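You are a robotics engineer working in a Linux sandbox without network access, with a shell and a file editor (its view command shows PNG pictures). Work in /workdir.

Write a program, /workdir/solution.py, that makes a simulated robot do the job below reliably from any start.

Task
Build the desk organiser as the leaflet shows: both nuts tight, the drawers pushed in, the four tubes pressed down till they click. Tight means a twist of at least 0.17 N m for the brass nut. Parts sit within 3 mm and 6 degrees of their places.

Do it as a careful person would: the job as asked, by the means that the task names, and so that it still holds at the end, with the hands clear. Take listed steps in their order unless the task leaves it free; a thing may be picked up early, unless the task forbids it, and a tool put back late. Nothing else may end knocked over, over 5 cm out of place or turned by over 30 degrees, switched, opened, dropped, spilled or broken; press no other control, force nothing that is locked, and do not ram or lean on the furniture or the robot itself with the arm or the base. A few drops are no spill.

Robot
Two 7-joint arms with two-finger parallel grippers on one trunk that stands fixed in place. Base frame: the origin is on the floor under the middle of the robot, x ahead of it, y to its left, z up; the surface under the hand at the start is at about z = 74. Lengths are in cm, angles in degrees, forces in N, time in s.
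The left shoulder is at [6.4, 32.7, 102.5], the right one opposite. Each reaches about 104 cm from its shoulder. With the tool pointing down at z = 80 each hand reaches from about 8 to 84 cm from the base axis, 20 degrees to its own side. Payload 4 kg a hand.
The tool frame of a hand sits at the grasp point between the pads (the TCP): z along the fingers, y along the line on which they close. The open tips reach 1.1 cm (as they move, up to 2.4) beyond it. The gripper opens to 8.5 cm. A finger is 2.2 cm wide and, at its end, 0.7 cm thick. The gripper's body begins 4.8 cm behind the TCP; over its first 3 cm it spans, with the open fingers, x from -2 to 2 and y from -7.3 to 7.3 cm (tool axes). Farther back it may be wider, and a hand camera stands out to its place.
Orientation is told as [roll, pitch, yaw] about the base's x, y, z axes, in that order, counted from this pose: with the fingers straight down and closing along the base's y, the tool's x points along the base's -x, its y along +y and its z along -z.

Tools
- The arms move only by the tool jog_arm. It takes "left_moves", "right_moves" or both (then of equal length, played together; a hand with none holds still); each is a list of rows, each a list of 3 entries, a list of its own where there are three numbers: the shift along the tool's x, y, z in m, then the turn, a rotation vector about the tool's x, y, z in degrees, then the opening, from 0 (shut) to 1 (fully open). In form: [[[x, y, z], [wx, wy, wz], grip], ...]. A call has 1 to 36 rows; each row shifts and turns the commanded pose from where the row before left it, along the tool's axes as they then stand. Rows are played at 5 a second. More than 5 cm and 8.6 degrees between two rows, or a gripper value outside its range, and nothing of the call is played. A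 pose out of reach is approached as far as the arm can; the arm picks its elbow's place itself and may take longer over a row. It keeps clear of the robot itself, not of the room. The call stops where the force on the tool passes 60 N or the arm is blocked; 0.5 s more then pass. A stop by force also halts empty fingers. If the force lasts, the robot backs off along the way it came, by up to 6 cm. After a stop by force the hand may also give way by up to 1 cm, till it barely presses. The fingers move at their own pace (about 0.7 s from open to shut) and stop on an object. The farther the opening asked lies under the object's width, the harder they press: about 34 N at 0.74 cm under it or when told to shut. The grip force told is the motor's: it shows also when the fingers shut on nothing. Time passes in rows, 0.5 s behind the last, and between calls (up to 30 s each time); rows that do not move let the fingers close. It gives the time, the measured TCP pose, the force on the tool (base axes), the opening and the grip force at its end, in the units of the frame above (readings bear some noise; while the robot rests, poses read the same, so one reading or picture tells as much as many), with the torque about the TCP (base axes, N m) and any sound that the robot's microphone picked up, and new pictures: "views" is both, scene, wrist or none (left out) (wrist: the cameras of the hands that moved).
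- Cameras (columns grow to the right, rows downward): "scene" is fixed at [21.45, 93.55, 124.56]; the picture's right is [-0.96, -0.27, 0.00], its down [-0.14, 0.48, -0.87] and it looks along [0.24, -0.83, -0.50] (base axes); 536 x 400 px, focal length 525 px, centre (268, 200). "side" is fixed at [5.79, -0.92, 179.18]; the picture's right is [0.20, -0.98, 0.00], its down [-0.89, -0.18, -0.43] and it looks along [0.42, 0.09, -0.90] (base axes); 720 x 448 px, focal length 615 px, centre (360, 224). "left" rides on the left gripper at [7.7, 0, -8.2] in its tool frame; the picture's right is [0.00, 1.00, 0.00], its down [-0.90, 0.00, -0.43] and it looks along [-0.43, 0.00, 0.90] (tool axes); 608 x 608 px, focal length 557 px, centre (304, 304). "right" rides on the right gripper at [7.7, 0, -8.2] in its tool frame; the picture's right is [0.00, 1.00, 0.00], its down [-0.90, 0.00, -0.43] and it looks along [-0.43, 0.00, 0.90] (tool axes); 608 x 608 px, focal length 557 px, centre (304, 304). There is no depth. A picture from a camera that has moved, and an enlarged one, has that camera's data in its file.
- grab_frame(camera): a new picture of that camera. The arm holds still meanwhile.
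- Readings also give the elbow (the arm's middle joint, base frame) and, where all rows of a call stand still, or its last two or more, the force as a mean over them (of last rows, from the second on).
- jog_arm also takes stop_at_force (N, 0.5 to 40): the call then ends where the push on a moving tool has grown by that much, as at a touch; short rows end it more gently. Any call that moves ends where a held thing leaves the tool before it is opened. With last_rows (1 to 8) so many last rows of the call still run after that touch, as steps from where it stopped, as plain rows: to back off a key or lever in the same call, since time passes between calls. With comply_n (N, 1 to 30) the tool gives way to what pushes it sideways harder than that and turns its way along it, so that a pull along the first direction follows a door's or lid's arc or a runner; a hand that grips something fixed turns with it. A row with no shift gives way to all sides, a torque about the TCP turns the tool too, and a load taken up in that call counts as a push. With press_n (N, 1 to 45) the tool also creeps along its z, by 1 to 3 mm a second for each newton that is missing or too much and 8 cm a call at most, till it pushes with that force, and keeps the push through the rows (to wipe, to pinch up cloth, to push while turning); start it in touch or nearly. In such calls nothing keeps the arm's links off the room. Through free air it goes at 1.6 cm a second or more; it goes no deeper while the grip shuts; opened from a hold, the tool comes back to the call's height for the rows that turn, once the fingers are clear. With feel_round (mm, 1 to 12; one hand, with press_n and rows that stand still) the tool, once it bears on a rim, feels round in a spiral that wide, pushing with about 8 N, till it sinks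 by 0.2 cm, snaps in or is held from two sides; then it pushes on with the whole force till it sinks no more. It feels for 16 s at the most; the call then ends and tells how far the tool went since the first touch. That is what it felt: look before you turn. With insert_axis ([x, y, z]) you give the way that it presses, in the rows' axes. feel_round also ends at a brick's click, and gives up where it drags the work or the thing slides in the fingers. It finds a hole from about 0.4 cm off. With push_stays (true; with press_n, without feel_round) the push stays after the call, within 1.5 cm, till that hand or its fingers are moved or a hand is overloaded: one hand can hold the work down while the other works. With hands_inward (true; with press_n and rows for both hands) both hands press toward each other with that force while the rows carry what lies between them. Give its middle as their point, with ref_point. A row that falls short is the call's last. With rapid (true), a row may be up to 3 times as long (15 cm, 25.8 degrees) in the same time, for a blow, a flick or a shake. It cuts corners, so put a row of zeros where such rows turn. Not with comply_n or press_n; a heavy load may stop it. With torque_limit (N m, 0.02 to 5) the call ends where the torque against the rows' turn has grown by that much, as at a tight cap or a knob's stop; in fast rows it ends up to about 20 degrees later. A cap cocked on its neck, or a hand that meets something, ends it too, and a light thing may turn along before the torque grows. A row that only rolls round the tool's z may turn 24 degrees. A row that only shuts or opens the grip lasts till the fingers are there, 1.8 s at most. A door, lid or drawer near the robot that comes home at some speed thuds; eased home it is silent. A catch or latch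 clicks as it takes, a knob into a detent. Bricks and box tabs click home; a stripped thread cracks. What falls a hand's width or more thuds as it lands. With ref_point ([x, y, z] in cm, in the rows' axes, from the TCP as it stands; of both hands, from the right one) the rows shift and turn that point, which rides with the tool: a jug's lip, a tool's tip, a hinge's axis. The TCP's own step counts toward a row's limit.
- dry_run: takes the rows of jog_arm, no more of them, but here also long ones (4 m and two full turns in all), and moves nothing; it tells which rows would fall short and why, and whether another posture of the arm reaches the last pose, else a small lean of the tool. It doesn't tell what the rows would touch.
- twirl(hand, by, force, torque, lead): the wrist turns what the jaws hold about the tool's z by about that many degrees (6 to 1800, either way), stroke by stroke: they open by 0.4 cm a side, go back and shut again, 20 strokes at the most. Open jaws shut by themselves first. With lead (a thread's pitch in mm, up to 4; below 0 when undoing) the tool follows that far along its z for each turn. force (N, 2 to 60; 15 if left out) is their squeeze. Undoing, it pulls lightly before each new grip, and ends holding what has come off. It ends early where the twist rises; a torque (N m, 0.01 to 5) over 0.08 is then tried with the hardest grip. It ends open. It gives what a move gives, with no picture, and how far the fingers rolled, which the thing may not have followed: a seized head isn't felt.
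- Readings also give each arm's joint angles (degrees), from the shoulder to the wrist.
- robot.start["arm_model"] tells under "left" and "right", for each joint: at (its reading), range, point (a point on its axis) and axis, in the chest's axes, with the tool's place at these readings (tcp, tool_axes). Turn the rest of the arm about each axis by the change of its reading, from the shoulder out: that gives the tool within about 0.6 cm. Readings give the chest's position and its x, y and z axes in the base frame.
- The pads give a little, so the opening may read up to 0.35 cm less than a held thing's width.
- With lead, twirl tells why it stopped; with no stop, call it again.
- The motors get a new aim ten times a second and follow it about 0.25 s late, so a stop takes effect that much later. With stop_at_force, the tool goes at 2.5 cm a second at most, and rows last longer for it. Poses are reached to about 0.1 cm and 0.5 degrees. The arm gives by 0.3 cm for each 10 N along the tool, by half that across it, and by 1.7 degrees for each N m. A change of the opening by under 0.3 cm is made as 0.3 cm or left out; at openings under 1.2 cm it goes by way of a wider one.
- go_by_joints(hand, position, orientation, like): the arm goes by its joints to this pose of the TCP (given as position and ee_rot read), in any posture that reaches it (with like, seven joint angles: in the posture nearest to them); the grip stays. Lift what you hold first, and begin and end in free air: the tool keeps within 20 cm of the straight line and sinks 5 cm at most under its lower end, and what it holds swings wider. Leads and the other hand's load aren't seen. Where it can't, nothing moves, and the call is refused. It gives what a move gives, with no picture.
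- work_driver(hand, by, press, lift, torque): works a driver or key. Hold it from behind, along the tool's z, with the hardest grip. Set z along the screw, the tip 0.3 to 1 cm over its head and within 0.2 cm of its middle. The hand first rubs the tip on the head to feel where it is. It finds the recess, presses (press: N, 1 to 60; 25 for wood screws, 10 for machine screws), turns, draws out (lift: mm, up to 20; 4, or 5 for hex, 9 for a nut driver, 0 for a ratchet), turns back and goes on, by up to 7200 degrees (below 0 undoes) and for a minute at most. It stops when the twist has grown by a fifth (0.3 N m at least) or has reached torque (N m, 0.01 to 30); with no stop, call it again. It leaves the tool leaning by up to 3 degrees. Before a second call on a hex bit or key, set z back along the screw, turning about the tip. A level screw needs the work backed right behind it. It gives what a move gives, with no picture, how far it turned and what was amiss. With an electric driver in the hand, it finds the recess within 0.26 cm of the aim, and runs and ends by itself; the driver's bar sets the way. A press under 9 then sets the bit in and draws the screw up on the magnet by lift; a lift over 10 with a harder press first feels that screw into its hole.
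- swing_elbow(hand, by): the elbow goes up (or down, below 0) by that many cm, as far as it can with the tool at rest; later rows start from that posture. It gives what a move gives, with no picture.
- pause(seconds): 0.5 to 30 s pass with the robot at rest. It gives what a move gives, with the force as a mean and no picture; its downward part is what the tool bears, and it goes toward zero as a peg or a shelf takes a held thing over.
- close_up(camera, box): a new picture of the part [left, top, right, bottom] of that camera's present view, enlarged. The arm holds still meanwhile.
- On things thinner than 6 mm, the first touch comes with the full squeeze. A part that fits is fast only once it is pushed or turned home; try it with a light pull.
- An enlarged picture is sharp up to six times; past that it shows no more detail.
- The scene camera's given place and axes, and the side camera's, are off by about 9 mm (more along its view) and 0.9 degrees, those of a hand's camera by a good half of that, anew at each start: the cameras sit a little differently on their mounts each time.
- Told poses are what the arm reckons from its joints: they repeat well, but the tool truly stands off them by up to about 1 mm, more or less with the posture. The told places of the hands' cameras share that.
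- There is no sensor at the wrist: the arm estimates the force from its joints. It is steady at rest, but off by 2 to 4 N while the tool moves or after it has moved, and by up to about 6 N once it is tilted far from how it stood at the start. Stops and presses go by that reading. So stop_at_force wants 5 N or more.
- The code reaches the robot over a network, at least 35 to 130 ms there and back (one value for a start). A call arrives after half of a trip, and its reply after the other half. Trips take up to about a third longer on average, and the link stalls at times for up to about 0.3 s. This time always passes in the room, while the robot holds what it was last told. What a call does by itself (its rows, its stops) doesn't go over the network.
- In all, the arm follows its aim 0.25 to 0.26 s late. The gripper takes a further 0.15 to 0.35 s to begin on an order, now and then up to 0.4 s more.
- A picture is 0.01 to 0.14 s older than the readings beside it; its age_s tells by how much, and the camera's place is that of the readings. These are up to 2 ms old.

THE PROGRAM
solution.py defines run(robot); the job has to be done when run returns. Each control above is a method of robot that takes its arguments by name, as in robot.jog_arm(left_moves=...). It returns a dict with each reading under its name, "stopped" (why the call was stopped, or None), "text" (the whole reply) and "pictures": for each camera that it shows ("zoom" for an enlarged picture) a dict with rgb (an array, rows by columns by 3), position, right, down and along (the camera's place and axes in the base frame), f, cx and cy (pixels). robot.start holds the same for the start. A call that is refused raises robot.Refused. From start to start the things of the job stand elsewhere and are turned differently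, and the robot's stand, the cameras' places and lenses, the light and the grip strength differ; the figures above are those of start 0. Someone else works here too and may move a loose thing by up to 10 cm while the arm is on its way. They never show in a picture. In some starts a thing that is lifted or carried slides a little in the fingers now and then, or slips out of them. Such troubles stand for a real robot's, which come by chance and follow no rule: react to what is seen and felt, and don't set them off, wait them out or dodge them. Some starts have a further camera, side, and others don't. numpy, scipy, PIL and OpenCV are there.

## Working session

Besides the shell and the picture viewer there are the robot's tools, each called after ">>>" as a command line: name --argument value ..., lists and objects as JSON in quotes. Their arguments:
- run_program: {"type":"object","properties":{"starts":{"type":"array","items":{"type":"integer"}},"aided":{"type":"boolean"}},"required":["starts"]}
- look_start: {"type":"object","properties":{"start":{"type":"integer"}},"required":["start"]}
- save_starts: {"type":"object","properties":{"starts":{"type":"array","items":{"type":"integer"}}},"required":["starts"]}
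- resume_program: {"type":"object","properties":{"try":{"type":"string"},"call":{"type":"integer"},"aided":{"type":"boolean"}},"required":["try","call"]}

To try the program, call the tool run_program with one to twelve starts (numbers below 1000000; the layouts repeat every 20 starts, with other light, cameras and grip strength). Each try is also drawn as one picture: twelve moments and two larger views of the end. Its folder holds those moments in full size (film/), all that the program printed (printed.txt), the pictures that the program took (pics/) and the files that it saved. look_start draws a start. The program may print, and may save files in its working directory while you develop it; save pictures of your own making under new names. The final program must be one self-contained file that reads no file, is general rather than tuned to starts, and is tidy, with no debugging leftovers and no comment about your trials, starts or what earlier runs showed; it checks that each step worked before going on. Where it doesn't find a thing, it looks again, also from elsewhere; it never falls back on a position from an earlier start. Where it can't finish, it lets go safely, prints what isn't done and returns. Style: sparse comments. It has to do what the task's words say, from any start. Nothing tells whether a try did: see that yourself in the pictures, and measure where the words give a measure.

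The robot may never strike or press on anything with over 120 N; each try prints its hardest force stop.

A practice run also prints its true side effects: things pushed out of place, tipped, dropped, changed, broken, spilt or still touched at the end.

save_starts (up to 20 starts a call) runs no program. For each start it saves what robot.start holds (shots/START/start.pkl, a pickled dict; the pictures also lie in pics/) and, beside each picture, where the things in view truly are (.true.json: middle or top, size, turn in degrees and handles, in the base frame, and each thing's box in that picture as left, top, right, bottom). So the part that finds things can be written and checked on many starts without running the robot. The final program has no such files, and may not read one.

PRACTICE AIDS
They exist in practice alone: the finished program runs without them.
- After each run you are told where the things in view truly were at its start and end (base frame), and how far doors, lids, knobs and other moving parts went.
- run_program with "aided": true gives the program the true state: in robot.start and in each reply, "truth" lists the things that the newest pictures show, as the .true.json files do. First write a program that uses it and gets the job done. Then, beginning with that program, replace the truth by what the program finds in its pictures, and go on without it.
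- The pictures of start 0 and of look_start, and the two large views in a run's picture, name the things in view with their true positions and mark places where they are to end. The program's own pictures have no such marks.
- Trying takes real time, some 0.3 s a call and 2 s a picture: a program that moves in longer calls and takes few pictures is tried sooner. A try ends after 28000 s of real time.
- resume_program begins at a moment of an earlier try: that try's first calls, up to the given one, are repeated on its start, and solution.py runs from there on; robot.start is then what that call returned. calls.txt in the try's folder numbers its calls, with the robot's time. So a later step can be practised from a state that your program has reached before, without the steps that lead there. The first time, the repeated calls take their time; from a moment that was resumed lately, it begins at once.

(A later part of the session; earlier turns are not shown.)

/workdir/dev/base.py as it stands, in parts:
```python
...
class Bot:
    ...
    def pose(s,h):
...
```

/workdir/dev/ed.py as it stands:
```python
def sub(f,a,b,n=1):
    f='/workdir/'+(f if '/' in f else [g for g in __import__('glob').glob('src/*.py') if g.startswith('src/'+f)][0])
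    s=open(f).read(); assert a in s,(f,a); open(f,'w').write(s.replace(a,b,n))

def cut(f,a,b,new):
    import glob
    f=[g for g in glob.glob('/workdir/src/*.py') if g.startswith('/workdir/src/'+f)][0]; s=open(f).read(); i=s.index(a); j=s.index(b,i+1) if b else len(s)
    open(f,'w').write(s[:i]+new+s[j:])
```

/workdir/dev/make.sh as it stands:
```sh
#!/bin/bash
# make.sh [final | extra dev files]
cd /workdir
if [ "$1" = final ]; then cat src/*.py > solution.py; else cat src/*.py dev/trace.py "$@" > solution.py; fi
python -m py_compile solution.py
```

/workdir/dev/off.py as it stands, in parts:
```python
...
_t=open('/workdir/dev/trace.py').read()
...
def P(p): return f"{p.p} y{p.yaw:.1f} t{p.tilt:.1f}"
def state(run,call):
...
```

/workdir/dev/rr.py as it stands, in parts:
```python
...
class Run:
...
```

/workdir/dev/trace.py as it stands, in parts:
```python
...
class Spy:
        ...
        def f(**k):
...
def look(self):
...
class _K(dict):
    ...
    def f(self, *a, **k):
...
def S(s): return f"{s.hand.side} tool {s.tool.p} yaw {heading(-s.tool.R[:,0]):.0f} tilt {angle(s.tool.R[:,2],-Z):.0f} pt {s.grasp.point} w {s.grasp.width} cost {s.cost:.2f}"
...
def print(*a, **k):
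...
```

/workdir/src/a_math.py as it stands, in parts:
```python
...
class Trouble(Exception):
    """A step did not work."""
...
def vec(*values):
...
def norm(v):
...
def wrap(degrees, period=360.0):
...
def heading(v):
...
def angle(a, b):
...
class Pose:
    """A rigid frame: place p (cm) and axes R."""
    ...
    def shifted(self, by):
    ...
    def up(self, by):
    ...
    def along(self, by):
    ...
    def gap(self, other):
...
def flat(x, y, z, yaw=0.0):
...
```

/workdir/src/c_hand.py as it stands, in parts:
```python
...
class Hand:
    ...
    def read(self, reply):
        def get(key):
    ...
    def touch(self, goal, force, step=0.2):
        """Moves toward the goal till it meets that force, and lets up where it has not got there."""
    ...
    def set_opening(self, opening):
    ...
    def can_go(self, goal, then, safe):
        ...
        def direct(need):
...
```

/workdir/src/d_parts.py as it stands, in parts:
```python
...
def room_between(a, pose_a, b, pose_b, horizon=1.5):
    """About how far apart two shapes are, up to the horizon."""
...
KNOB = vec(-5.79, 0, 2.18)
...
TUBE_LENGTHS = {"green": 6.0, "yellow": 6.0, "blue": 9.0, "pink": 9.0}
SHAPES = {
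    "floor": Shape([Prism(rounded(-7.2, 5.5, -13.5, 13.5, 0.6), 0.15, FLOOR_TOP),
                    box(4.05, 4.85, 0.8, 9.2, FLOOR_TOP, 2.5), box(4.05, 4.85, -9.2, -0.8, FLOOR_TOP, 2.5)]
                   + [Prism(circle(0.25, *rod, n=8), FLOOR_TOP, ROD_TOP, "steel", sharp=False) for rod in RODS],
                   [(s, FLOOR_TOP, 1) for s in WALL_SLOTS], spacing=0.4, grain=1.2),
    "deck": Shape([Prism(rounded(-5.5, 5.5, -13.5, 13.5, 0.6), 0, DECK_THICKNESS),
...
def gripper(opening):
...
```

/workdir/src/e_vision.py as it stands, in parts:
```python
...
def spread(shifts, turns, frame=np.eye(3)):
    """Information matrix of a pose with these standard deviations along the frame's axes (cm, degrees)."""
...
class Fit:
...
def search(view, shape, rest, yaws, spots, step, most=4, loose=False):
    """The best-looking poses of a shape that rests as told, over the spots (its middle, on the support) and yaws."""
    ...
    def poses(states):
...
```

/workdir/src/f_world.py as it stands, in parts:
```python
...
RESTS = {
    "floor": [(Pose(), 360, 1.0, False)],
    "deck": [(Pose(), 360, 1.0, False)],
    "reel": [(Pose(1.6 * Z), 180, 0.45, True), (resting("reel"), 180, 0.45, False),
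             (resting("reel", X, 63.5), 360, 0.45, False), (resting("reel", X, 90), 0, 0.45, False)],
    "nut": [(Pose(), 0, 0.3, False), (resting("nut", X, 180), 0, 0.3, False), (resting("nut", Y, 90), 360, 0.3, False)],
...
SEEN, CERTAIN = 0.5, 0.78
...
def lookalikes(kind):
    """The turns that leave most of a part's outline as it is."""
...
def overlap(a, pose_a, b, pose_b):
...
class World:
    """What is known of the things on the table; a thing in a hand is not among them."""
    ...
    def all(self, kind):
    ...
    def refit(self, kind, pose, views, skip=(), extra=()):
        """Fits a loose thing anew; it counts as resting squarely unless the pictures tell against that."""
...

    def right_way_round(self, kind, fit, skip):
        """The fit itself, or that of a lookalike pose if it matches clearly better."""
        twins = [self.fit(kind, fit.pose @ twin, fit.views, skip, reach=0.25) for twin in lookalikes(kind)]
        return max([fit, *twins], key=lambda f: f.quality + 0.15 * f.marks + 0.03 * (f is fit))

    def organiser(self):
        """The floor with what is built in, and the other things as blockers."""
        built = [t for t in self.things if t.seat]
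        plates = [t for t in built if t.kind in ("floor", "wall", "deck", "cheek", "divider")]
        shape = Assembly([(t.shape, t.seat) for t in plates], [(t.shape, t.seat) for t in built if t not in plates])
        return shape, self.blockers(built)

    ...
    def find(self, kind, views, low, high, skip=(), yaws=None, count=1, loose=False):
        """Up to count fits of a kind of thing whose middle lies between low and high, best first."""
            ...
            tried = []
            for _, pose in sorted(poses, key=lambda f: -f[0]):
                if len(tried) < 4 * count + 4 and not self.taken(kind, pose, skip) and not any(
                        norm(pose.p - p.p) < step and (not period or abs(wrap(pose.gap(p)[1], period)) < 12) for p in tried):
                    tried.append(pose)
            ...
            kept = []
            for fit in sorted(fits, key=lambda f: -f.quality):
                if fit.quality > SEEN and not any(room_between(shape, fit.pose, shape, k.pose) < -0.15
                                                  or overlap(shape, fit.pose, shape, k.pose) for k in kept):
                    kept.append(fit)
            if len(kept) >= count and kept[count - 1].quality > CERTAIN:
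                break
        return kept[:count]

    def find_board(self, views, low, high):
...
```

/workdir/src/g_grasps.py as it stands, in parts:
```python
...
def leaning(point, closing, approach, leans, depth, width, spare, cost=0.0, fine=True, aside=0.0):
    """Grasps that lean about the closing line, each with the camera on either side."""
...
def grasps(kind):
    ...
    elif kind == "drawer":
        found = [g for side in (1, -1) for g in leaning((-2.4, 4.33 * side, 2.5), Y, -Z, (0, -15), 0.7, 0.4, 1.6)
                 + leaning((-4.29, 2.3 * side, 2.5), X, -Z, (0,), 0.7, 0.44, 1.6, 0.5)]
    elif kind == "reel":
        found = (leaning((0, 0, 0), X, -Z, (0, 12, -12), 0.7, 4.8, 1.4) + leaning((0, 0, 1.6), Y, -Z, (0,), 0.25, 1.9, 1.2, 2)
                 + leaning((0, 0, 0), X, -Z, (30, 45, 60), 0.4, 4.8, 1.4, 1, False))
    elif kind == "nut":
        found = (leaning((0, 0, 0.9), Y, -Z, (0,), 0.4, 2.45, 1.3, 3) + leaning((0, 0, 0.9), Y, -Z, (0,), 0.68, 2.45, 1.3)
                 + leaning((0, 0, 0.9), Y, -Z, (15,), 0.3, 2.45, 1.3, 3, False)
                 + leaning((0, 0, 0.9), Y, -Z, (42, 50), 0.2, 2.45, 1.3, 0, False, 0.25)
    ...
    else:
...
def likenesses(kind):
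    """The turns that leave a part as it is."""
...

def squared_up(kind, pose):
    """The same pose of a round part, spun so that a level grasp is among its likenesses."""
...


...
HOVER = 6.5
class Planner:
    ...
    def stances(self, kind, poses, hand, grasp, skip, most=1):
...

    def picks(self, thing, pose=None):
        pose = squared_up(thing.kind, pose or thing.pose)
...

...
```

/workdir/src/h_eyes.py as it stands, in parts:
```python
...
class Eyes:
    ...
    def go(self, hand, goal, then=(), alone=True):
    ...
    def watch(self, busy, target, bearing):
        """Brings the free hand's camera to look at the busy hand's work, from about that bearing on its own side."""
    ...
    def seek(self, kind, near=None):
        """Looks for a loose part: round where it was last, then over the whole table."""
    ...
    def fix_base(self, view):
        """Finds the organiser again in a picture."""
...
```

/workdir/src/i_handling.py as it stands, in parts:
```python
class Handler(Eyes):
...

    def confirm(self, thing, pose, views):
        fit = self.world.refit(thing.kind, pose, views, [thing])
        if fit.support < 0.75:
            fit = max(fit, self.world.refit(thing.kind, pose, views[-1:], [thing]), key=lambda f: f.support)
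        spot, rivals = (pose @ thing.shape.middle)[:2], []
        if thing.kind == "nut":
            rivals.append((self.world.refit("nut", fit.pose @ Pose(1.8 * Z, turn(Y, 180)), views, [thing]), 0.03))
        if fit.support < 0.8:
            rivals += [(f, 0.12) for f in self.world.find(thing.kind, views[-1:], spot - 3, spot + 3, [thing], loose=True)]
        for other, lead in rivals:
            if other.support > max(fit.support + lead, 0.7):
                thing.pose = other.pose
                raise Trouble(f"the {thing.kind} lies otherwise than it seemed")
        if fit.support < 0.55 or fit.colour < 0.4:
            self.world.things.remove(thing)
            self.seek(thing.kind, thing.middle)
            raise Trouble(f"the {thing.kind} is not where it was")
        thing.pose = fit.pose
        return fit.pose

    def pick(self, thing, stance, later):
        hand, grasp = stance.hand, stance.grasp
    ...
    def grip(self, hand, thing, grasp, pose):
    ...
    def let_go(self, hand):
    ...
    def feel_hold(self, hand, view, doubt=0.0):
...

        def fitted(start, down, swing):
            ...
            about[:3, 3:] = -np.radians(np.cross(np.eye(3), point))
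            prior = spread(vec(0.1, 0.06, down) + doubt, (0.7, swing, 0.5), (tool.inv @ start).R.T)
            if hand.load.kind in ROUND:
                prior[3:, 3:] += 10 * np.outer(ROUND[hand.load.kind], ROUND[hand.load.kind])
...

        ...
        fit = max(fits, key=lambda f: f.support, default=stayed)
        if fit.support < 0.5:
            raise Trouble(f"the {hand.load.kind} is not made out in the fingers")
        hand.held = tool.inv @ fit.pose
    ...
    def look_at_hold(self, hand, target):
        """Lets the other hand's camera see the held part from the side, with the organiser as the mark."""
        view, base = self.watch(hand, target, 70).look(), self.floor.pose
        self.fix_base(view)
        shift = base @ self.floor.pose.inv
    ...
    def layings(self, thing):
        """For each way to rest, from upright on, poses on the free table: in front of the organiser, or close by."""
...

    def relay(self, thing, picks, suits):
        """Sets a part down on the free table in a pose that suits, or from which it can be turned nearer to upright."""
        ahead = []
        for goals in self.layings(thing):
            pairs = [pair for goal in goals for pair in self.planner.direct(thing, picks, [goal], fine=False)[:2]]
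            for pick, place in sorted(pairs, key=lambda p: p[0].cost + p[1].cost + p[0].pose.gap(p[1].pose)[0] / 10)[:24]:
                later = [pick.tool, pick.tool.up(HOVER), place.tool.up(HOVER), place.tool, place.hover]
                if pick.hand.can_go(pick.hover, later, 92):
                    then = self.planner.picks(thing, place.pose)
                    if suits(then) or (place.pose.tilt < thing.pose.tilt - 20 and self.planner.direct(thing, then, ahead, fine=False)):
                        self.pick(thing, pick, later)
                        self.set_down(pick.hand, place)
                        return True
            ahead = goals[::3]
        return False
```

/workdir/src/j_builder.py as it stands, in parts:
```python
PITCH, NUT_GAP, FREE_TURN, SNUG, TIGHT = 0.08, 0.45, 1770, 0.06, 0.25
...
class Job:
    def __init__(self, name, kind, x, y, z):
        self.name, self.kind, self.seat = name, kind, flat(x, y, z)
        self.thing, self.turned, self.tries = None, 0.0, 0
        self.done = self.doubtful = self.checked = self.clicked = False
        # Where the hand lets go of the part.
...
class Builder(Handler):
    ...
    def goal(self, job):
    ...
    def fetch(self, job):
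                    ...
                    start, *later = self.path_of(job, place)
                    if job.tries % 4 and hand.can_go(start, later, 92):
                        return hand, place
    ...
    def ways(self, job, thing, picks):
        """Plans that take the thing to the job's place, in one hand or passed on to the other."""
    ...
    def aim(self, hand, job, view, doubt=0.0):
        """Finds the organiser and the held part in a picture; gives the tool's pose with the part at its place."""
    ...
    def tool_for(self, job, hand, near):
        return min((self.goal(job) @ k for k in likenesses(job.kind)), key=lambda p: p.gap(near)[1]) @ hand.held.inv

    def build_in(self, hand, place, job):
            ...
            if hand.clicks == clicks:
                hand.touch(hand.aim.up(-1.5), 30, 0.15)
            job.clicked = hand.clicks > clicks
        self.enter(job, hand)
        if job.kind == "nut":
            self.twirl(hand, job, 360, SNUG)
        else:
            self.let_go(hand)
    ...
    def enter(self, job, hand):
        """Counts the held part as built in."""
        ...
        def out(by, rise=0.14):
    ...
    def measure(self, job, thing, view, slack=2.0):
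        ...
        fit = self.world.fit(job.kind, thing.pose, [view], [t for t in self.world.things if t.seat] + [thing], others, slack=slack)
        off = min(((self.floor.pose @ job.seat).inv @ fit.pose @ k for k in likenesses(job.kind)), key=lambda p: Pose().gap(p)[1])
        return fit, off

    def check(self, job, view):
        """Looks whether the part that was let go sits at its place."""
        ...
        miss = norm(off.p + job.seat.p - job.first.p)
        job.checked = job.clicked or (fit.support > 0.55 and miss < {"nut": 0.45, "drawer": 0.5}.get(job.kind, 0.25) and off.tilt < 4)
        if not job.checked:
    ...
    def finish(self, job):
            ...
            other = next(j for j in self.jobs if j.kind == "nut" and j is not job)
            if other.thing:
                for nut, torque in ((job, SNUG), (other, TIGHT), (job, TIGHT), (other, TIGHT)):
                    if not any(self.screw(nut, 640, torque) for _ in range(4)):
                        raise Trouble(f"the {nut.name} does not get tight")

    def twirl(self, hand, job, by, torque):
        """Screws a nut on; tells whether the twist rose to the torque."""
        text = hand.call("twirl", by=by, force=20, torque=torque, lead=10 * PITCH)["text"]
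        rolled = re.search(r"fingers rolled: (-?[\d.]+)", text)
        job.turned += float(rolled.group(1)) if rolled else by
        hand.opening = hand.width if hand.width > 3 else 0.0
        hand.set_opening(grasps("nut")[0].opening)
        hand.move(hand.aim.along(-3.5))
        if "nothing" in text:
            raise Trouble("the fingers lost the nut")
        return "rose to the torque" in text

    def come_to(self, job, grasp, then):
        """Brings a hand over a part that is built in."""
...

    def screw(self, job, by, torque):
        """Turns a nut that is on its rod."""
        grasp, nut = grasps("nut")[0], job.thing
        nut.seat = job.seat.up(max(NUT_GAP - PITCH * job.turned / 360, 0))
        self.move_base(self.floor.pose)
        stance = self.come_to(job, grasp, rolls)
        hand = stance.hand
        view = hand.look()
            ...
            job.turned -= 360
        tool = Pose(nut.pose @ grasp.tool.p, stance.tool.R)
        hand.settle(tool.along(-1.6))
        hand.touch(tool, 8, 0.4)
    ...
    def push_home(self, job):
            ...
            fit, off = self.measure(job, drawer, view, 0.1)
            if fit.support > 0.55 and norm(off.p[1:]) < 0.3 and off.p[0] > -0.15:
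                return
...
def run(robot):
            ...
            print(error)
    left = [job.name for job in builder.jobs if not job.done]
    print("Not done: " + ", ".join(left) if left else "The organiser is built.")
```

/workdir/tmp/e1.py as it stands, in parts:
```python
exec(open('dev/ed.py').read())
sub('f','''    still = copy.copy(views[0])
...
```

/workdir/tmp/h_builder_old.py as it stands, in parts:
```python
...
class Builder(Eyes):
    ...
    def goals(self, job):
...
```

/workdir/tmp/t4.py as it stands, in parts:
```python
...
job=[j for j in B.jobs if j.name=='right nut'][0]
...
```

```bash
cd /workdir && python - <<'E'
exec(open('dev/ed.py').read())
cut('f','''    def right_way_round''','''    def organiser''','''    def right_way_round(self, kind, fit, skip):
        """The fit itself, or that of a lookalike pose if it matches clearly better."""
        def merit(f):
            # An upturned drawer shows no edge that an upright one lacks.
            return f.quality + 0.15 * f.marks + 0.03 * (f is fit) - 0.13 * (kind == "drawer" and f.pose.tilt > 150)

        return max([fit] + [self.fit(kind, fit.pose @ twin, fit.views, skip, reach=0.25) for twin in lookalikes(kind)], key=merit)

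''')
sub('f','''                if fit.quality > SEEN and not any(room_between(shape, fit.pose, shape, k.pose) < -0.15
                                                  or overlap(shape, fit.pose, shape, k.pose) for k in kept):
                    kept.append(fit)
''','''                if len(kept) < count and fit.quality > SEEN and not any(
                        room_between(shape, fit.pose, shape, k.pose) < -0.15 or overlap(shape, fit.pose, shape, k.pose) for k in kept):
                    kept.append(fit)
''')
sub('f','''            if len(kept) >= count and kept[count - 1].quality > CERTAIN:
                break
        return kept[:count]
''','''            if len(kept) == count and kept[-1].quality > CERTAIN:
                break
        return [self.right_way_round(kind, fit, skip) for fit in kept]
''')
cut('i','''    def confirm''','''    def pick''','''    def confirm(self, thing, pose, views):
        """Finds the thing near that pose in close pictures."""
        world, kind, spot = self.world, thing.kind, (pose @ thing.shape.middle)[:2]
        fit = world.refit(kind, pose, views, [thing])
        if fit.support < 0.75:
            fit = max(fit, world.refit(kind, pose, views[-1:], [thing]), key=lambda f: f.support)
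        best = world.right_way_round(kind, fit, [thing])
        for other in world.find(kind, views[-1:], spot - 3, spot + 3, [thing], loose=True) if best.support < 0.8 else ():
            if other.support > max(best.support + 0.12, 0.7):
                best = other
        if best.support < 0.55 or best.colour < 0.4:
            world.things.remove(thing)
            self.seek(kind, thing.middle)
            raise Trouble(f"the {kind} is not where it was")
        thing.pose = best.pose
        same = nearest_likeness(kind, best.pose, pose)
        if best is not fit and (same.gap(pose)[0] > 0.8 or same.gap(pose)[1] > 10):
            raise Trouble(f"the {kind} lies otherwise than it seemed")
        return same

''')
sub('g','''def squared_up(''','''def nearest_likeness(kind, pose, near):
    return min((pose @ like for like in likenesses(kind)), key=lambda p: p.gap(near)[1])


def squared_up(''')
sub('j','''        return min((self.goal(job) @ k for k in likenesses(job.kind)), key=lambda p: p.gap(near)[1]) @ hand.held.inv''',
'''        return nearest_likeness(job.kind, self.goal(job), near) @ hand.held.inv''')
sub('j','''        off = min(((self.floor.pose @ job.seat).inv @ fit.pose @ k for k in likenesses(job.kind)), key=lambda p: Pose().gap(p)[1])
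        return fit, off
''','''        return fit, nearest_likeness(job.kind, (self.floor.pose @ job.seat).inv @ fit.pose, Pose())
''')
# C
sub('i','''        view, base = self.watch(hand, target, 70).look(), self.floor.pose
''','''        square_on = hand.sign * (heading(hand.aim.R[:, 1]) - self.floor.pose.yaw)
        view, base = self.watch(hand, target, np.clip(wrap(square_on - 55, 180) + 55, 20, 75)).look(), self.floor.pose
''')
sub('i','''            prior = spread(vec(0.1, 0.06, down) + doubt, (0.7, swing, 0.5), (tool.inv @ start).R.T)
''','''            turns = (0.7, swing, 0.5) if own or doubt else (0.3, swing, 0.15)
            prior = spread(vec(0.1, 0.06, down) + doubt, turns, (tool.inv @ start).R.T)
''')
# D
sub('j','''                hand.touch(hand.aim.up(-1.5), 30, 0.15)
''','''                hand.touch(hand.aim.up(-3), 28, 0.15)
''')
cut('j','''    def come_to''','''    def screw''','''    def come_to(self, job, choice, then):
        """Brings a hand over a part that is built in, ready for one of these grasps."""
        options = [s for hand in self.hands for grasp in choice
                   for s in self.planner.stances(job.kind, [job.thing.pose], hand, grasp, [job.thing], 5)]
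        for stance in sorted(options, key=lambda s: s.cost + s.hand.aim.gap(s.tool)[0] / 30):
            later = [stance.tool, *then(stance.tool)]
            if stance.hand.can_go(stance.hover, later, 92):
                stance.hand.set_opening(stance.grasp.opening)
                self.go(stance.hand, stance.tool.along(-3.5), later)
                return stance
        raise Trouble(f"no hand reaches the {job.name}")

    def press_down(self, job):
        """Takes hold of a tube that stands in its hole and presses it home."""
        stance = self.come_to(job, [g for g in grasps(job.kind) if g.fine], lambda tool: [tool.up(-1)])
        hand, clicks = stance.hand, stance.hand.clicks
        self.fix_base(hand.look())
        self.grip(hand, job.thing, stance.grasp, Pose(job.thing.pose.p, stance.pose.R))
        hand.load = None
        hand.touch(hand.aim.up(-3), 38, 0.15)
        self.let_go(hand)
        job.clicked, job.presses = hand.clicks > clicks, job.presses + 1
        if not job.clicked and job.presses < 3:
            raise Trouble("no click was heard")

''')
sub('j','''        self.thing, self.turned, self.tries = None, 0.0, 0
''','''        self.thing, self.turned, self.tries, self.presses = None, 0.0, 0, 0
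''')
sub('j','''    left = [job.name for job in builder.jobs if not job.done]
''','''    left = [job.name for job in builder.jobs if not job.done or (job.kind in TUBE_LENGTHS and not job.clicked)]
''')
# E
sub('g','''        found = (leaning((0, 0, 0.9), Y, -Z, (0,), 0.4, 2.45, 1.3, 3) + leaning((0, 0, 0.9), Y, -Z, (0,), 0.68, 2.45, 1.3)
''','''        found = ([g for depth, cost in ((0.4, 3), (0.68, 0)) for lean in (0, 1.5, 3.5)
                  for g in leaning((0, 0, 0.9), Y, -Z, (lean,), depth, 2.45, 1.3, cost + 0.5 * lean)]
''')
sub('j','''        grasp, nut = grasps("nut")[0], job.thing
''','''        nut = job.thing
''')
sub('j','''        stance = self.come_to(job, grasp, rolls)
''','''        stance = self.come_to(job, grasps("nut")[:6], rolls)
''')
sub('j','''        tool = Pose(nut.pose @ grasp.tool.p, stance.tool.R)
''','''        tool = stance.tool.shifted(nut.pose.p - stance.pose.p)
''')
# F
cut('j','''            if other.thing:
                for nut, torque''','''    def twirl''','''            if other.thing:
                self.tighten(job, SNUG)
                firm = 0
                for nut in (other, job) * 4:
                    firm = firm + 1 if self.tighten(nut, TIGHT) < 40 else 0
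                    if firm == 2:
                        break

    def tighten(self, job, torque):
        """Turns a nut till the twist is that high; gives how far that was."""
        before = job.turned
        if not any(self.screw(job, 640, torque) for _ in range(4)):
            raise Trouble(f"the {job.name} does not get tight")
        return abs(job.turned - before)

''')
# G
sub('g','''        found = [g for side in (1, -1) for g in leaning((-2.4, 4.33 * side, 2.5), Y, -Z, (0, -15), 0.7, 0.4, 1.6)
                 + leaning((-4.29, 2.3 * side, 2.5), X, -Z, (0,), 0.7, 0.44, 1.6, 0.5)]
''','''        found = [g for side in (1, -1) for g in leaning((-2.4, 4.33 * side, 2.5), Y, -Z, (0, -15), 0.7, 0.4, 1.6)
                 + leaning((-4.29, 2.3 * side, 2.5), X, -Z, (0,), 0.7, 0.44, 1.6, 0.5)
                 + leaning((4.28, 0.5 * side, 3.0), X, -Z, (-45 * side,), 0.5, 0.4, 1.6, 1, False)
                 + leaning((0, 4.33 * side, 3.0), Y, -Z, (-45,), 0.5, 0.4, 1.6, 1, False)
                 + leaning(KNOB + 0.5 * X, Y, X, (45 * side,), 0.3, 1.38, 1.6, 2, False)]
''')
sub('i','''            ahead = goals[::3]
''','''            ahead = ahead or goals[::3]
''')
E
cat > tmp/t7.py <<'E'
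exec(open('dev/off.py').read())
for g in grasps('drawer'): print(g.point,g.tool.R[:,2],g.fine)
print([ (round(angle(g.tool.R[:,2],-Z),1),g.cost,g.fine) for g in grasps('nut')])
E
python tmp/t7.py; python tmp/t4.py
```

```text
[-2.4   4.33  2.5 ] [ 0.  0. -1.] True
[-2.4   4.33  2.5 ] [ 0.  0. -1.] True
[-2.4   4.33  2.5 ] [ 0.26  0.   -0.97] True
[-2.4   4.33  2.5 ] [ 0.26  0.   -0.97] True
[-4.29  2.3   2.5 ] [ 0.  0. -1.] True
[-4.29  2.3   2.5 ] [ 0.  0. -1.] True
[4.28 0.5  3.  ] [ 0.   -0.71 -0.71] False
[4.28 0.5  3.  ] [ 0.   -0.71 -0.71] False
[0.   4.33 3.  ] [ 0.71  0.   -0.71] False
[0.   4.33 3.  ] [ 0.71  0.   -0.71] False
[-2.4  -4.33  2.5 ] [ 0.  0. -1.] True
[-2.4  -4.33  2.5 ] [ 0.  0. -1.] True
[-2.4  -4.33  2.5 ] [ 0.26  0.   -0.97] True
[-2.4  -4.33  2.5 ] [ 0.26  0.   -0.97] True
[-4.29 -2.3   2.5 ] [ 0.  0. -1.] True
[-4.29 -2.3   2.5 ] [ 0.  0. -1.] True
[ 4.28 -0.5   3.  ] [ 0.    0.71 -0.71] False
[ 4.28 -0.5   3.  ] [ 0.    0.71 -0.71] False
[ 0.   -4.33  3.  ] [ 0.71  0.   -0.71] False
[ 0.   -4.33  3.  ] [ 0.71  0.   -0.71] False
[(0.0, 3.0, True), (0.0, 3.0, True), (1.5, 3.75, True), (1.5, 3.75, True), (3.5, 4.75, True), (3.5, 4.75, True), (0.0, 0.0, True), (0.0, 0.0, True), (1.5, 0.75, True), (1.5, 0.75, True), (3.5, 1.75, True), (3.5, 1.75, True), (15.0, 3, False), (15.0, 3, False), (42.0, 0, False), (42.0, 0, False), (50.0, 0, False), (50.0, 0, False), (120.0, 0, False), (120.0, 0, False), (125.0, 0, False), (125.0, 0, False)]
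[52.06 41.99 75.29] y0.0 t0.0
66
left inf 1.96782615484335 72.75166578138665 72.5978131748397 0.5759999313347283
right inf 1.973836658473226 72.72290855233425 72.5979217965858 0.5759999313347283
left inf 2.866833098395664 72.75166578138665 72.5978131748397 0.5759999313347283
right inf 2.87288161172575 72.72290855233425 72.5979217965858 0.5759999313347283
left inf 1.97092705305956 73.50116900565376 72.59819653893697 0.5473437289301908
right inf 1.97705462449286 73.47764422147847 72.59837832998724 0.5473437289301908
left inf 2.8699405086471215 73.50116900565376 72.59819653893697 0.5473437289301908
right inf 2.876087076132663 73.47764422147847 72.59837832998724 0.5473437289301908
72
[True, True, True, True, True, True, True, True, True, True]
[True, True, True, True, True, True, True, True, True, True]
[True, True, True, True, True, True, True, True, True, True]
```

```bash
cd /workdir && python - <<'E'
exec(open('dev/ed.py').read())
sub('g','''(-45,), 0.5, 0.4, 1.6, 1, False)
                 + leaning(KNOB + 0.5 * X, Y, X, (45 * side,), 0.3, 1.38, 1.6, 2, False)]
''','''(-45,), 0.5, 0.4, 1.6, 1, False)]
        found += leaning(KNOB + 0.5 * X, Y, X, (-45,), 0.35, 1.38, 1.6, 2, False, -0.55)
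''')
E
cat > tmp/t7.py <<'E'
exec(open('dev/off.py').read())
print([(g.point,g.tool.R[:,2]) for g in grasps('drawer')[-2:]])
import glob
f=sorted(glob.glob('runs/020_start129/state_*.pkl'),key=lambda s:int(re.search(r'state_(\d+)',s)[1])); print(f)
B=state('020_start129',int(re.search(r'state_(\d+)',f[6])[1]))
job=[j for j in B.jobs if not j.done][0]; print(job.name)
t=B.world.all('drawer')[0]
def pick(self,thing,st,later): print('  pick',S(st)); self._t=thing
def set_down(self,hand,place): print('  down',S(place),P(place.pose)); self._t.pose=place.pose
Builder.pick=pick; Builder.set_down=set_down
for rest,*_ in RESTS['drawer'][1:]:
  for yaw in (10,130,250):
    t.pose=flat(B.spare[0],B.spare[1]-3,74,yaw)@rest; print(P(t.pose)); t0=time.time()
    for k in range(3):
        picks=B.planner.picks(t)
        if any(B.ways(job,t,picks)): print('  ok',time.time()-t0); break
        if not B.relay(t,picks,lambda then:any(B.ways(job,t,then))): print('  FAIL',len(picks)); break
E
python tmp/t7.py
```

```text
[(array([-5.29,  0.  ,  2.18]), array([0.71, 0.  , 0.71])), (array([-5.29,  0.  ,  2.18]), array([0.71, 0.  , 0.71]))]
['runs/020_start129/state_61.pkl', 'runs/020_start129/state_84.pkl', 'runs/020_start129/state_103.pkl', 'runs/020_start129/state_123.pkl', 'runs/020_start129/state_159.pkl', 'runs/020_start129/state_223.pkl', 'runs/020_start129/state_288.pkl', 'runs/020_start129/state_333.pkl', 'runs/020_start129/state_376.pkl', 'runs/020_start129/state_401.pkl', 'runs/020_start129/state_458.pkl', 'runs/020_start129/state_485.pkl', 'runs/020_start129/state_506.pkl', 'runs/020_start129/state_529.pkl', 'runs/020_start129/state_547.pkl', 'runs/020_start129/state_567.pkl']
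left drawer
[31.51 -2.01 78.53] y10.0 t90.0
  pick right tool [36.48 -5.54 80.37] yaw -80 tilt 45 pt [4.28 0.5  3.  ] w 0.4 cost 3.91
  down right tool [27.67  3.27 78.34] yaw -0 tilt 45 pt [4.28 0.5  3.  ] w 0.4 cost 3.41 [29.51 -1.01 74.  ] y90.0 t0.0
  ok 2.687119245529175
[31.51 -2.01 78.53] y130.0 t90.0
  pick left tool [32.08  4.06 80.37] yaw 40 tilt 45 pt [4.28 0.5  3.  ] w 0.4 cost 3.46
  down left tool [25.23 -0.85 78.34] yaw 90 tilt 45 pt [4.28 0.5  3.  ] w 0.4 cost 3.71 [29.51  0.99 74.  ] y180.0 t0.0
  ok 2.8458170890808105
[31.51 -2.01 78.53] y-110.0 t90.0
  pick right tool [25.97 -4.55 80.37] yaw -20 tilt 45 pt [4.28 0.5  3.  ] w 0.4 cost 3.40
  down right tool [29.73 -5.   78.34] yaw -0 tilt 45 pt [4.28 0.5  3.  ] w 0.4 cost 3.38 [27.89 -0.72 74.  ] y-90.0 t0.0
  ok 1.9145357608795166
[31.51 -2.01 78.53] y10.0 t90.0
  pick right tool [34.97  3.01 80.37] yaw -80 tilt 45 pt [ 4.28 -0.5   3.  ] w 0.4 cost 3.67
  down right tool [27.78  3.32 78.34] yaw 45 tilt 45 pt [ 4.28 -0.5   3.  ] w 0.4 cost 3.51 [29.51 -1.01 74.  ] y135.0 t0.0
  ok 1.963054895401001
[31.51 -2.01 78.53] y130.0 t90.0
  FAIL 0
[31.51 -2.01 78.53] y-110.0 t90.0
  pick right tool [34.12 -7.51 80.37] yaw -20 tilt 45 pt [ 4.28 -0.5   3.  ] w 0.4 cost 5.61
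  down right tool [25.3  -0.22 78.34] yaw -90 tilt 45 pt [ 4.28 -0.5   3.  ] w 0.4 cost 3.70 [29.58 -2.06 74.  ] y180.0 t0.0
  ok 3.642293930053711
[31.51 -2.01 78.47] y10.0 t90.0
  FAIL 4
[31.51 -2.01 78.47] y130.0 t90.0
  FAIL 4
[31.51 -2.01 78.47] y-110.0 t90.0
  FAIL 4
[31.51 -2.01 77.9 ] y10.0 t180.0
  pick left tool [24.51 -3.24 76.76] yaw 10 tilt 45 pt [-5.29  0.    2.18] w 1.38 cost 5.53
  down left tool [28.37 -1.01 85.58] yaw -0 tilt 45 pt [-5.29  0.    2.18] w 1.38 cost 4.39 [29.51 -1.01 78.47] y180.0 t90.0
  pick left tool [25.17 -5.34 79.81] yaw -0 tilt 45 pt [0.   4.33 3.  ] w 0.4 cost 3.44
  down left tool [28.88 -5.34 78.34] yaw -0 tilt 45 pt [0.   4.33 3.  ] w 0.4 cost 3.44 [27.54 -1.01 74.  ] y180.0 t0.0
  ok 4.1446027755737305
[31.51 -2.01 77.9 ] y130.0 t180.0
  FAIL 0
[31.51 -2.01 77.9 ] y-110.0 t180.0
  FAIL 0
```

```bash
cd /workdir && python - <<'E'
exec(open('dev/ed.py').read())
cut('g','''        found = [g for side in (1, -1) for g in leaning((-2.4''','''    elif kind == "reel"''','''        found = [g for lean in (-45, -90) for g in leaning(KNOB + 0.5 * X, Y, X, (lean,), 0.35, 1.38, 1.6, 2, False, -0.55)]
        for side in (1, -1):
            found += (leaning((-2.4, 4.33 * side, 2.5), Y, -Z, (0, -15), 0.7, 0.4, 1.6)
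                      + leaning((-4.29, 2.3 * side, 2.5), X, -Z, (0,), 0.7, 0.44, 1.6, 0.5)
                      + leaning((4.28, 0.5 * side, 3.0), X, -Z, (-45 * side,), 0.5, 0.4, 1.6, 1, False)
                      + leaning((0, 4.33 * side, 3.0), Y, -Z, (-45,), 0.5, 0.4, 1.6, 1, False)
                      + leaning((0, 4.33 * side, 1.96), Z, -side * Y, (0,), 0.8, 3.87, 1.6, 2, False)
                      + leaning((-4.29, 2.6 * side, 1.96), Z, X, (0,), 0.8, 3.87, 1.6, 2, False))
''')
cut('i','''    def relay''',None,'''    def relay(self, thing, picks, suits):
        """Sets a part down on the free table in a pose that suits, or from which it can be turned nearer to upright."""
        rests = list(self.layings(thing))
        for goals in rests:
            pairs = [pair for goal in goals for pair in self.planner.direct(thing, picks, [goal], fine=False)[:2]]
            for pick, place in sorted(pairs, key=lambda p: p[0].cost + p[1].cost + p[0].pose.gap(p[1].pose)[0] / 10)[:24]:
                later = [pick.tool, pick.tool.up(HOVER), place.tool.up(HOVER), place.tool, place.hover]
                if pick.hand.can_go(pick.hover, later, 92):
                    then, tilt = self.planner.picks(thing, place.pose), place.pose.tilt
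                    ahead = [p for poses in rests for p in poses[::3] if p.tilt + 20 < tilt < thing.pose.tilt + 20]
                    if suits(then) or self.planner.direct(thing, then, ahead, fine=False):
                        self.pick(thing, pick, later)
                        self.set_down(pick.hand, place)
                        return True
        return False
''')
E
sed -i 's/for k in range(3):/for k in range(4):/' tmp/t7.py; python tmp/t7.py | tail -n +3 | cut -c1-130
```

```text
left drawer
[31.51 -2.01 78.53] y10.0 t90.0
  pick right tool [36.48 -5.54 80.37] yaw -80 tilt 45 pt [4.28 0.5  3.  ] w 0.4 cost 3.91
  down right tool [27.67  3.27 78.34] yaw -0 tilt 45 pt [4.28 0.5  3.  ] w 0.4 cost 3.41 [29.51 -1.01 74.  ] y90.0 t0.0
  ok 2.584134578704834
[31.51 -2.01 78.53] y130.0 t90.0
  pick left tool [32.08  4.06 80.37] yaw 40 tilt 45 pt [4.28 0.5  3.  ] w 0.4 cost 3.46
  down left tool [25.23 -0.85 78.34] yaw 90 tilt 45 pt [4.28 0.5  3.  ] w 0.4 cost 3.71 [29.51  0.99 74.  ] y180.0 t0.0
  ok 3.44441294670105
[31.51 -2.01 78.53] y-110.0 t90.0
  pick right tool [25.97 -4.55 80.37] yaw -20 tilt 45 pt [4.28 0.5  3.  ] w 0.4 cost 3.40
  down right tool [29.73 -5.   78.34] yaw -0 tilt 45 pt [4.28 0.5  3.  ] w 0.4 cost 3.38 [27.89 -0.72 74.  ] y-90.0 t0.0
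  ok 2.479647159576416
[31.51 -2.01 78.53] y10.0 t90.0
  pick right tool [34.97  3.01 80.37] yaw -80 tilt 45 pt [ 4.28 -0.5   3.  ] w 0.4 cost 3.67
  down right tool [27.78  3.32 78.34] yaw 45 tilt 45 pt [ 4.28 -0.5   3.  ] w 0.4 cost 3.51 [29.51 -1.01 74.  ] y135.0 t0.0
  ok 2.4007344245910645
[31.51 -2.01 78.53] y130.0 t90.0
  pick right tool [30.01 -3.27 84.27] yaw -50 tilt 0 pt [ 0.   -4.33  1.96] w 3.87 cost 2.16
  down right tool [30.89 -2.39 84.27] yaw 45 tilt 0 pt [ 0.   -4.33  1.96] w 3.87 cost 2.13 [29.51 -1.01 78.53] y-135.0 t90.0
  pick right tool [29.55 -7.1  80.37] yaw -45 tilt 45 pt [ 4.28 -0.5   3.  ] w 0.4 cost 3.48
  down right tool [25.23  0.83 78.34] yaw -90 tilt 45 pt [ 4.28 -0.5   3.  ] w 0.4 cost 3.71 [29.51 -1.01 74.  ] y180.0 t0.0
  ok 5.27347207069397
[31.51 -2.01 78.53] y-110.0 t90.0
  pick right tool [34.12 -7.51 80.37] yaw -20 tilt 45 pt [ 4.28 -0.5   3.  ] w 0.4 cost 5.61
  down right tool [25.3  -0.22 78.34] yaw -90 tilt 45 pt [ 4.28 -0.5   3.  ] w 0.4 cost 3.70 [29.58 -2.06 74.  ] y180.0 t0.0
  ok 4.15658974647522
[31.51 -2.01 78.47] y10.0 t90.0
  pick left tool [32.99  0.89 84.17] yaw -80 tilt 0 pt [-4.29  2.6   1.96] w 3.87 cost 2.37
  down left tool [26.84  0.29 84.17] yaw -0 tilt 0 pt [-4.29  2.6   1.96] w 3.87 cost 2.00 [29.44 -1.67 78.47] y90.0 t90.0
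  pick right tool [33.77  2.67 79.81] yaw -90 tilt 45 pt [ 0.   -4.33  3.  ] w 0.4 cost 3.73
  down right tool [27.39  3.   78.34] yaw 45 tilt 45 pt [ 0.   -4.33  3.  ] w 0.4 cost 3.51 [29.51 -1.01 74.  ] y-135.0 t0.0
  ok 5.0708088874816895
[31.51 -2.01 78.47] y130.0 t90.0
  pick left tool [32.24  1.16 84.17] yaw 40 tilt 0 pt [-4.29 -2.6   1.96] w 3.87 cost 2.11
  down left tool [32.11  0.95 84.17] yaw -0 tilt 0 pt [-4.29 -2.6   1.96] w 3.87 cost 2.00 [29.51 -1.01 78.47] y90.0 t90.0
  pick right tool [33.84  3.33 79.81] yaw -90 tilt 45 pt [ 0.   -4.33  3.  ] w 0.4 cost 3.73
  down right tool [27.39  3.   78.34] yaw 45 tilt 45 pt [ 0.   -4.33  3.  ] w 0.4 cost 3.51 [29.51 -1.01 74.  ] y-135.0 t0.0
  ok 5.286230087280273
[31.51 -2.01 78.47] y-110.0 t90.0
  pick right tool [33.28 -4.74 84.17] yaw -20 tilt 0 pt [-4.29  2.6   1.96] w 3.87 cost 2.03
  down right tool [32.11 -2.97 84.17] yaw -0 tilt 0 pt [-4.29  2.6   1.96] w 3.87 cost 2.00 [29.51 -1.01 78.47] y-90.0 t90.0
  pick right tool [33.84 -5.35 79.81] yaw -90 tilt 45 pt [0.   4.33 3.  ] w 0.4 cost 5.25
  down right tool [28.17  3.32 78.34] yaw -0 tilt 45 pt [0.   4.33 3.  ] w 0.4 cost 3.42 [29.51 -1.01 74.  ] y0.0 t0.0
  ok 9.473514318466187
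[31.51 -2.01 77.9 ] y10.0 t180.0
  pick left tool [24.51 -3.24 76.76] yaw 10 tilt 45 pt [-5.29  0.    2.18] w 1.38 cost 5.53
  down left tool [28.37 -1.01 85.58] yaw -0 tilt 45 pt [-5.29  0.    2.18] w 1.38 cost 4.39 [29.51 -1.01 78.47] y180.0 t90.0
  pick left tool [25.17 -5.34 79.81] yaw -0 tilt 45 pt [0.   4.33 3.  ] w 0.4 cost 3.44
  down left tool [28.88 -5.34 78.34] yaw -0 tilt 45 pt [0.   4.33 3.  ] w 0.4 cost 3.44 [27.54 -1.01 74.  ] y180.0 t0.0
  ok 4.35236930847168
[31.51 -2.01 77.9 ] y130.0 t180.0
  pick right tool [35.26 -6.48 77.74] yaw -50 tilt 0 pt [-5.29  0.    2.18] w 1.38 cost 2.16
  down right tool [32.06 -6.64 77.75] yaw -45 tilt 0 pt [-5.29  0.    2.18] w 1.38 cost 2.13 [27.93 -2.51 77.9 ] y135.0 t180.0
  pick right tool [32.96 -7.54 76.76] yaw 135 tilt 45 pt [-5.29  0.    2.18] w 1.38 cost 6.99
  down right tool [27.26 -2.98 85.58] yaw -0 tilt 45 pt [-5.29  0.    2.18] w 1.38 cost 4.38 [28.4  -2.98 78.47] y180.0 t90.0
  pick right tool [24.06  1.35 79.81] yaw -0 tilt 45 pt [ 0.   -4.33  3.  ] w 0.4 cost 3.42
  down right tool [30.44 -0.86 78.34] yaw -45 tilt 45 pt [ 0.   -4.33  3.  ] w 0.4 cost 3.48 [26.43 -2.98 74.  ] y135.0 t0.0
  ok 9.325220823287964
[31.51 -2.01 77.9 ] y-110.0 t180.0
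  pick left tool [33.51  3.48 77.74] yaw -110 tilt 0 pt [-5.29  0.    2.18] w 1.38 cost 2.60
  down left tool [23.67 -1.01 77.75] yaw 0 tilt 0 pt [-5.29  0.    2.18] w 1.38 cost 2.01 [29.51 -1.01 77.9 ] y0.0 t180.0
  pick left tool [22.4  -1.01 76.76] yaw 0 tilt 45 pt [-5.29  0.    2.18] w 1.38 cost 5.51
  down left tool [28.37 -1.01 85.58] yaw -0 tilt 45 pt [-5.29  0.    2.18] w 1.38 cost 4.39 [29.51 -1.01 78.47] y180.0 t90.0
  pick left tool [25.17 -5.34 79.81] yaw -0 tilt 45 pt [0.   4.33 3.  ] w 0.4 cost 3.44
  down left tool [28.88 -5.34 78.34] yaw -0 tilt 45 pt [0.   4.33 3.  ] w 0.4 cost 3.44 [27.54 -1.01 74.  ] y180.0 t0.0
  ok 10.60806941986084
```

```bash
cd /workdir && cat > tmp/t6.py <<'E'
exec(open('dev/off.py').read())
import sys
for run in sys.argv[1:]:
    R=Run(run); W=World(); out=[]
    for i,f in enumerate(R.t['fits']):
        if f['tag'] in('fit',) and f['kind']=='drawer':
            vs=[R.view(n) for n in f['views']]
            for v,c in zip(vs,f['cams']): v.camera=Pose(*c)
            bl=[(SHAPES.get(k) or gripper(k),Pose(p,r),m) for k,p,r,m in f['blockers']]
            own=W.fit('drawer',Pose(*f['pose']),vs,extra=bl,reach=0.25)
            out.append((i,round(own.support,2),round(own.marks,2)))
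    print(run,out)
E
time python tmp/t6.py 020_start118 020_start114 020_start129 020_start115 020_start116 020_start119 020_start131
```

```text
020_start118 [(99, 0.86, -1.0), (101, 0.65, -1.0), (103, 0.67, -1.0), (115, 0.95, 1.0), (117, 0.96, 1.0)]
020_start114 [(94, 0.96, 1.0), (96, 0.95, 1.0), (108, 0.95, 1.0), (110, 0.92, 1.0), (167, 0.84, 1.0), (168, 0.92, 1.0)]
020_start129 [(95, 0.95, 1.0), (97, 0.93, 1.0), (109, 0.95, 1.0), (111, 0.81, 1.0), (166, 0.86, 1.0), (167, 0.83, 1.0)]
020_start115 [(100, 0.95, 1.0), (102, 0.82, 1.0), (114, 0.95, 1.0), (116, 0.95, 1.0), (181, 0.85, 1.0), (182, 0.98, 1.0)]
020_start116 [(89, 0.93, 1.0), (91, 0.83, 1.0), (103, 0.97, 1.0), (105, 0.88, 1.0), (155, 0.94, 1.0), (156, 0.88, 1.0)]
020_start119 [(89, 0.94, 1.0), (91, 0.9, 1.0), (103, 0.96, 1.0), (105, 0.88, 1.0), (160, 0.84, 1.0), (161, 0.99, 1.0)]
020_start131 [(97, 0.96, 0.71), (99, 0.84, 1.0), (111, 0.93, 1.0), (113, 0.99, 1.0), (170, 0.86, 1.0), (171, 0.93, 1.0)]
real	0m6.190s
user	0m6.092s
sys	0m0.218s
```

```bash
cd /workdir && python - <<'E'
exec(open('dev/ed.py').read())
sub('i','''        if fit.support < 0.5:
            raise Trouble(f"the {hand.load.kind} is not made out''','''        if fit.support < 0.5 or (hand.load.kind == "drawer" and fit.marks < -0.5):
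            raise Trouble(f"the {hand.load.kind} is not made out''')
sub('j','''        self.enter(job, hand)
        self.let_go(hand)
        self.check(job, watcher.look())
''','''        self.enter(job, hand)
        job.checked = True
        self.let_go(hand)
''')
sub('j','''        job.checked = job.clicked or (fit.support > 0.55 and miss < {"nut": 0.45, "drawer": 0.5}.get(job.kind, 0.25) and off.tilt < 4)''',
'''        job.checked = job.clicked or (fit.support > 0.55 and miss < (0.45 if job.kind == "nut" else 0.25) and off.tilt < 4)''')
sub('j','''            if fit.support > 0.55 and norm(off.p[1:]) < 0.3''','''            if fit.support > 0.55 and fit.marks > 0 and norm(off.p[1:]) < 0.3''')
sub('j','''                    if job.tries % 4 and hand.can_go''','''                    if hand.grasp.fine and job.tries % 4 and hand.can_go''')
E
dev/make.sh; cat dev/sm.py
```

```text
# sm.py RUN [-v] [-n MAXERR]: very brief log; without -v only the jobs with something unusual
import sys,glob,re
V='-v' in sys.argv; N=int(sys.argv[sys.argv.index('-n')+1]) if '-n' in sys.argv else 4
for d in sorted(glob.glob(f'/workdir/runs/{sys.argv[1]}*')):
    jobs=[['survey:',False,[]]]; last=''; errs=0
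    for l in open(d+'/log.txt'):
        j=jobs[-1]; out=j[2]
        m=re.match(r'\[(\d+) c(\d+) cpu(\d+)\] *(.*)',l)
        if not m:
            if re.match(r'\S*(Error|Trouble|Lost|Dropped)',l) or (l.startswith('  File') and ', in f' not in l): out.append(l.strip().replace('File "solution.py", ','')[:150]); j[1]=True
            continue
        t,c,cpu,x=m.groups(); x=re.sub(r' +',' ',x).replace('[ ','[').replace(' ]',']')
        if x.startswith('END'): last+=f' END {t}s cpu{cpu}'
        elif x.startswith(('PRINT Not done','PRINT The org')): last=x[6:50]
        elif errs>=N: continue
        elif x.startswith('==='): jobs.append([f'[c{c}] {x[8:]}:',False,[]])
        elif x.startswith(('PICK','PLACE','SETDOWN')): m=re.match(r'(\w+) .*?(left|right) .*yaw (\S+) tilt (\d+).*cost (\S+)',x); out.append(f'{m[1].lower()}({m[2][0]} y{m[3]} t{m[4]} c{m[5]})' if m else x[:30])
        elif x.startswith('WIGGLE'): out.append('wig'+x.split()[1]); j[1]=True
        elif x.startswith('PASS'): out.append('PASS')
        elif x.startswith('PRINT'): out.append(f'!!c{c} {x[6:].split(": ",1)[-1]} |'); j[1]=True; errs+=1
        elif x.startswith('FIT'):
            m=re.match(r'FIT (\d+) (\w+) (\w+) .* q(\S+) s(\S+) c(\S+) n(\d+)',x)
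            if m[3]=='nut' and m[2]=='refit' and float(re.search(r' t(\S+) q',x)[1])>150 and float(m[5])<0.7: continue
            if m[2]=='SLID' or float(m[5])<0.7 or (float(m[6])<0.6 and m[2]!='base'):
                if not (out and out[-1].startswith('<') and len(out)>1 and out[-2].startswith('<')): out.append(f'<{m[1]} {m[2]} {m[3][:5]} s{m[5]} c{m[6]} n{m[7]}>')
                j[1]=True
        elif x.startswith('off'):
            v=[float(a) for a in re.findall(r'-?\d+\.\d*',x)]
            if V or (abs(v[1])>0.12 or max(map(abs,v[3:]))>1.5 or ('drawer' not in x and abs(v[0])>0.16) or ('nut' not in x and abs(v[2])>0.15)): out.append('off'+x[x.index('['):]); j[1]=True
        elif 'twirl' in x[:10]: m=re.search(r"'torque': ([\d.]+).*rolled: (\S+)'",x); out.append(f"tw{m[2][:-2]}"+('T' if 'rose' in x else '')+(x[x.index('stopped'):][:80] if 'stopped' in x and 'rose to the torque' not in x else ''))
        elif 'go_by' in x[:10]: out.append('J')
        elif 'feel_round' in x: out.append('FEEL'+''.join(re.findall(r'touch: (\[.*?\])',x))); j[1]=True
        elif 'heard' in x: h=re.findall(r"heard: ([^']*)",x)[0]; out.append(h.upper()); j[1]|=h!='snap'
        elif "['" in x and 'FORCE' not in x: out.append(x[x.index("['"):][:100]); j[1]=True
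        elif x.startswith('REFUSED'): out.append('REF')
    print('#',d.split('/')[-1],last)
    for n,u,o in jobs:
        if u or V: print('  ',n,' '.join(o))
```

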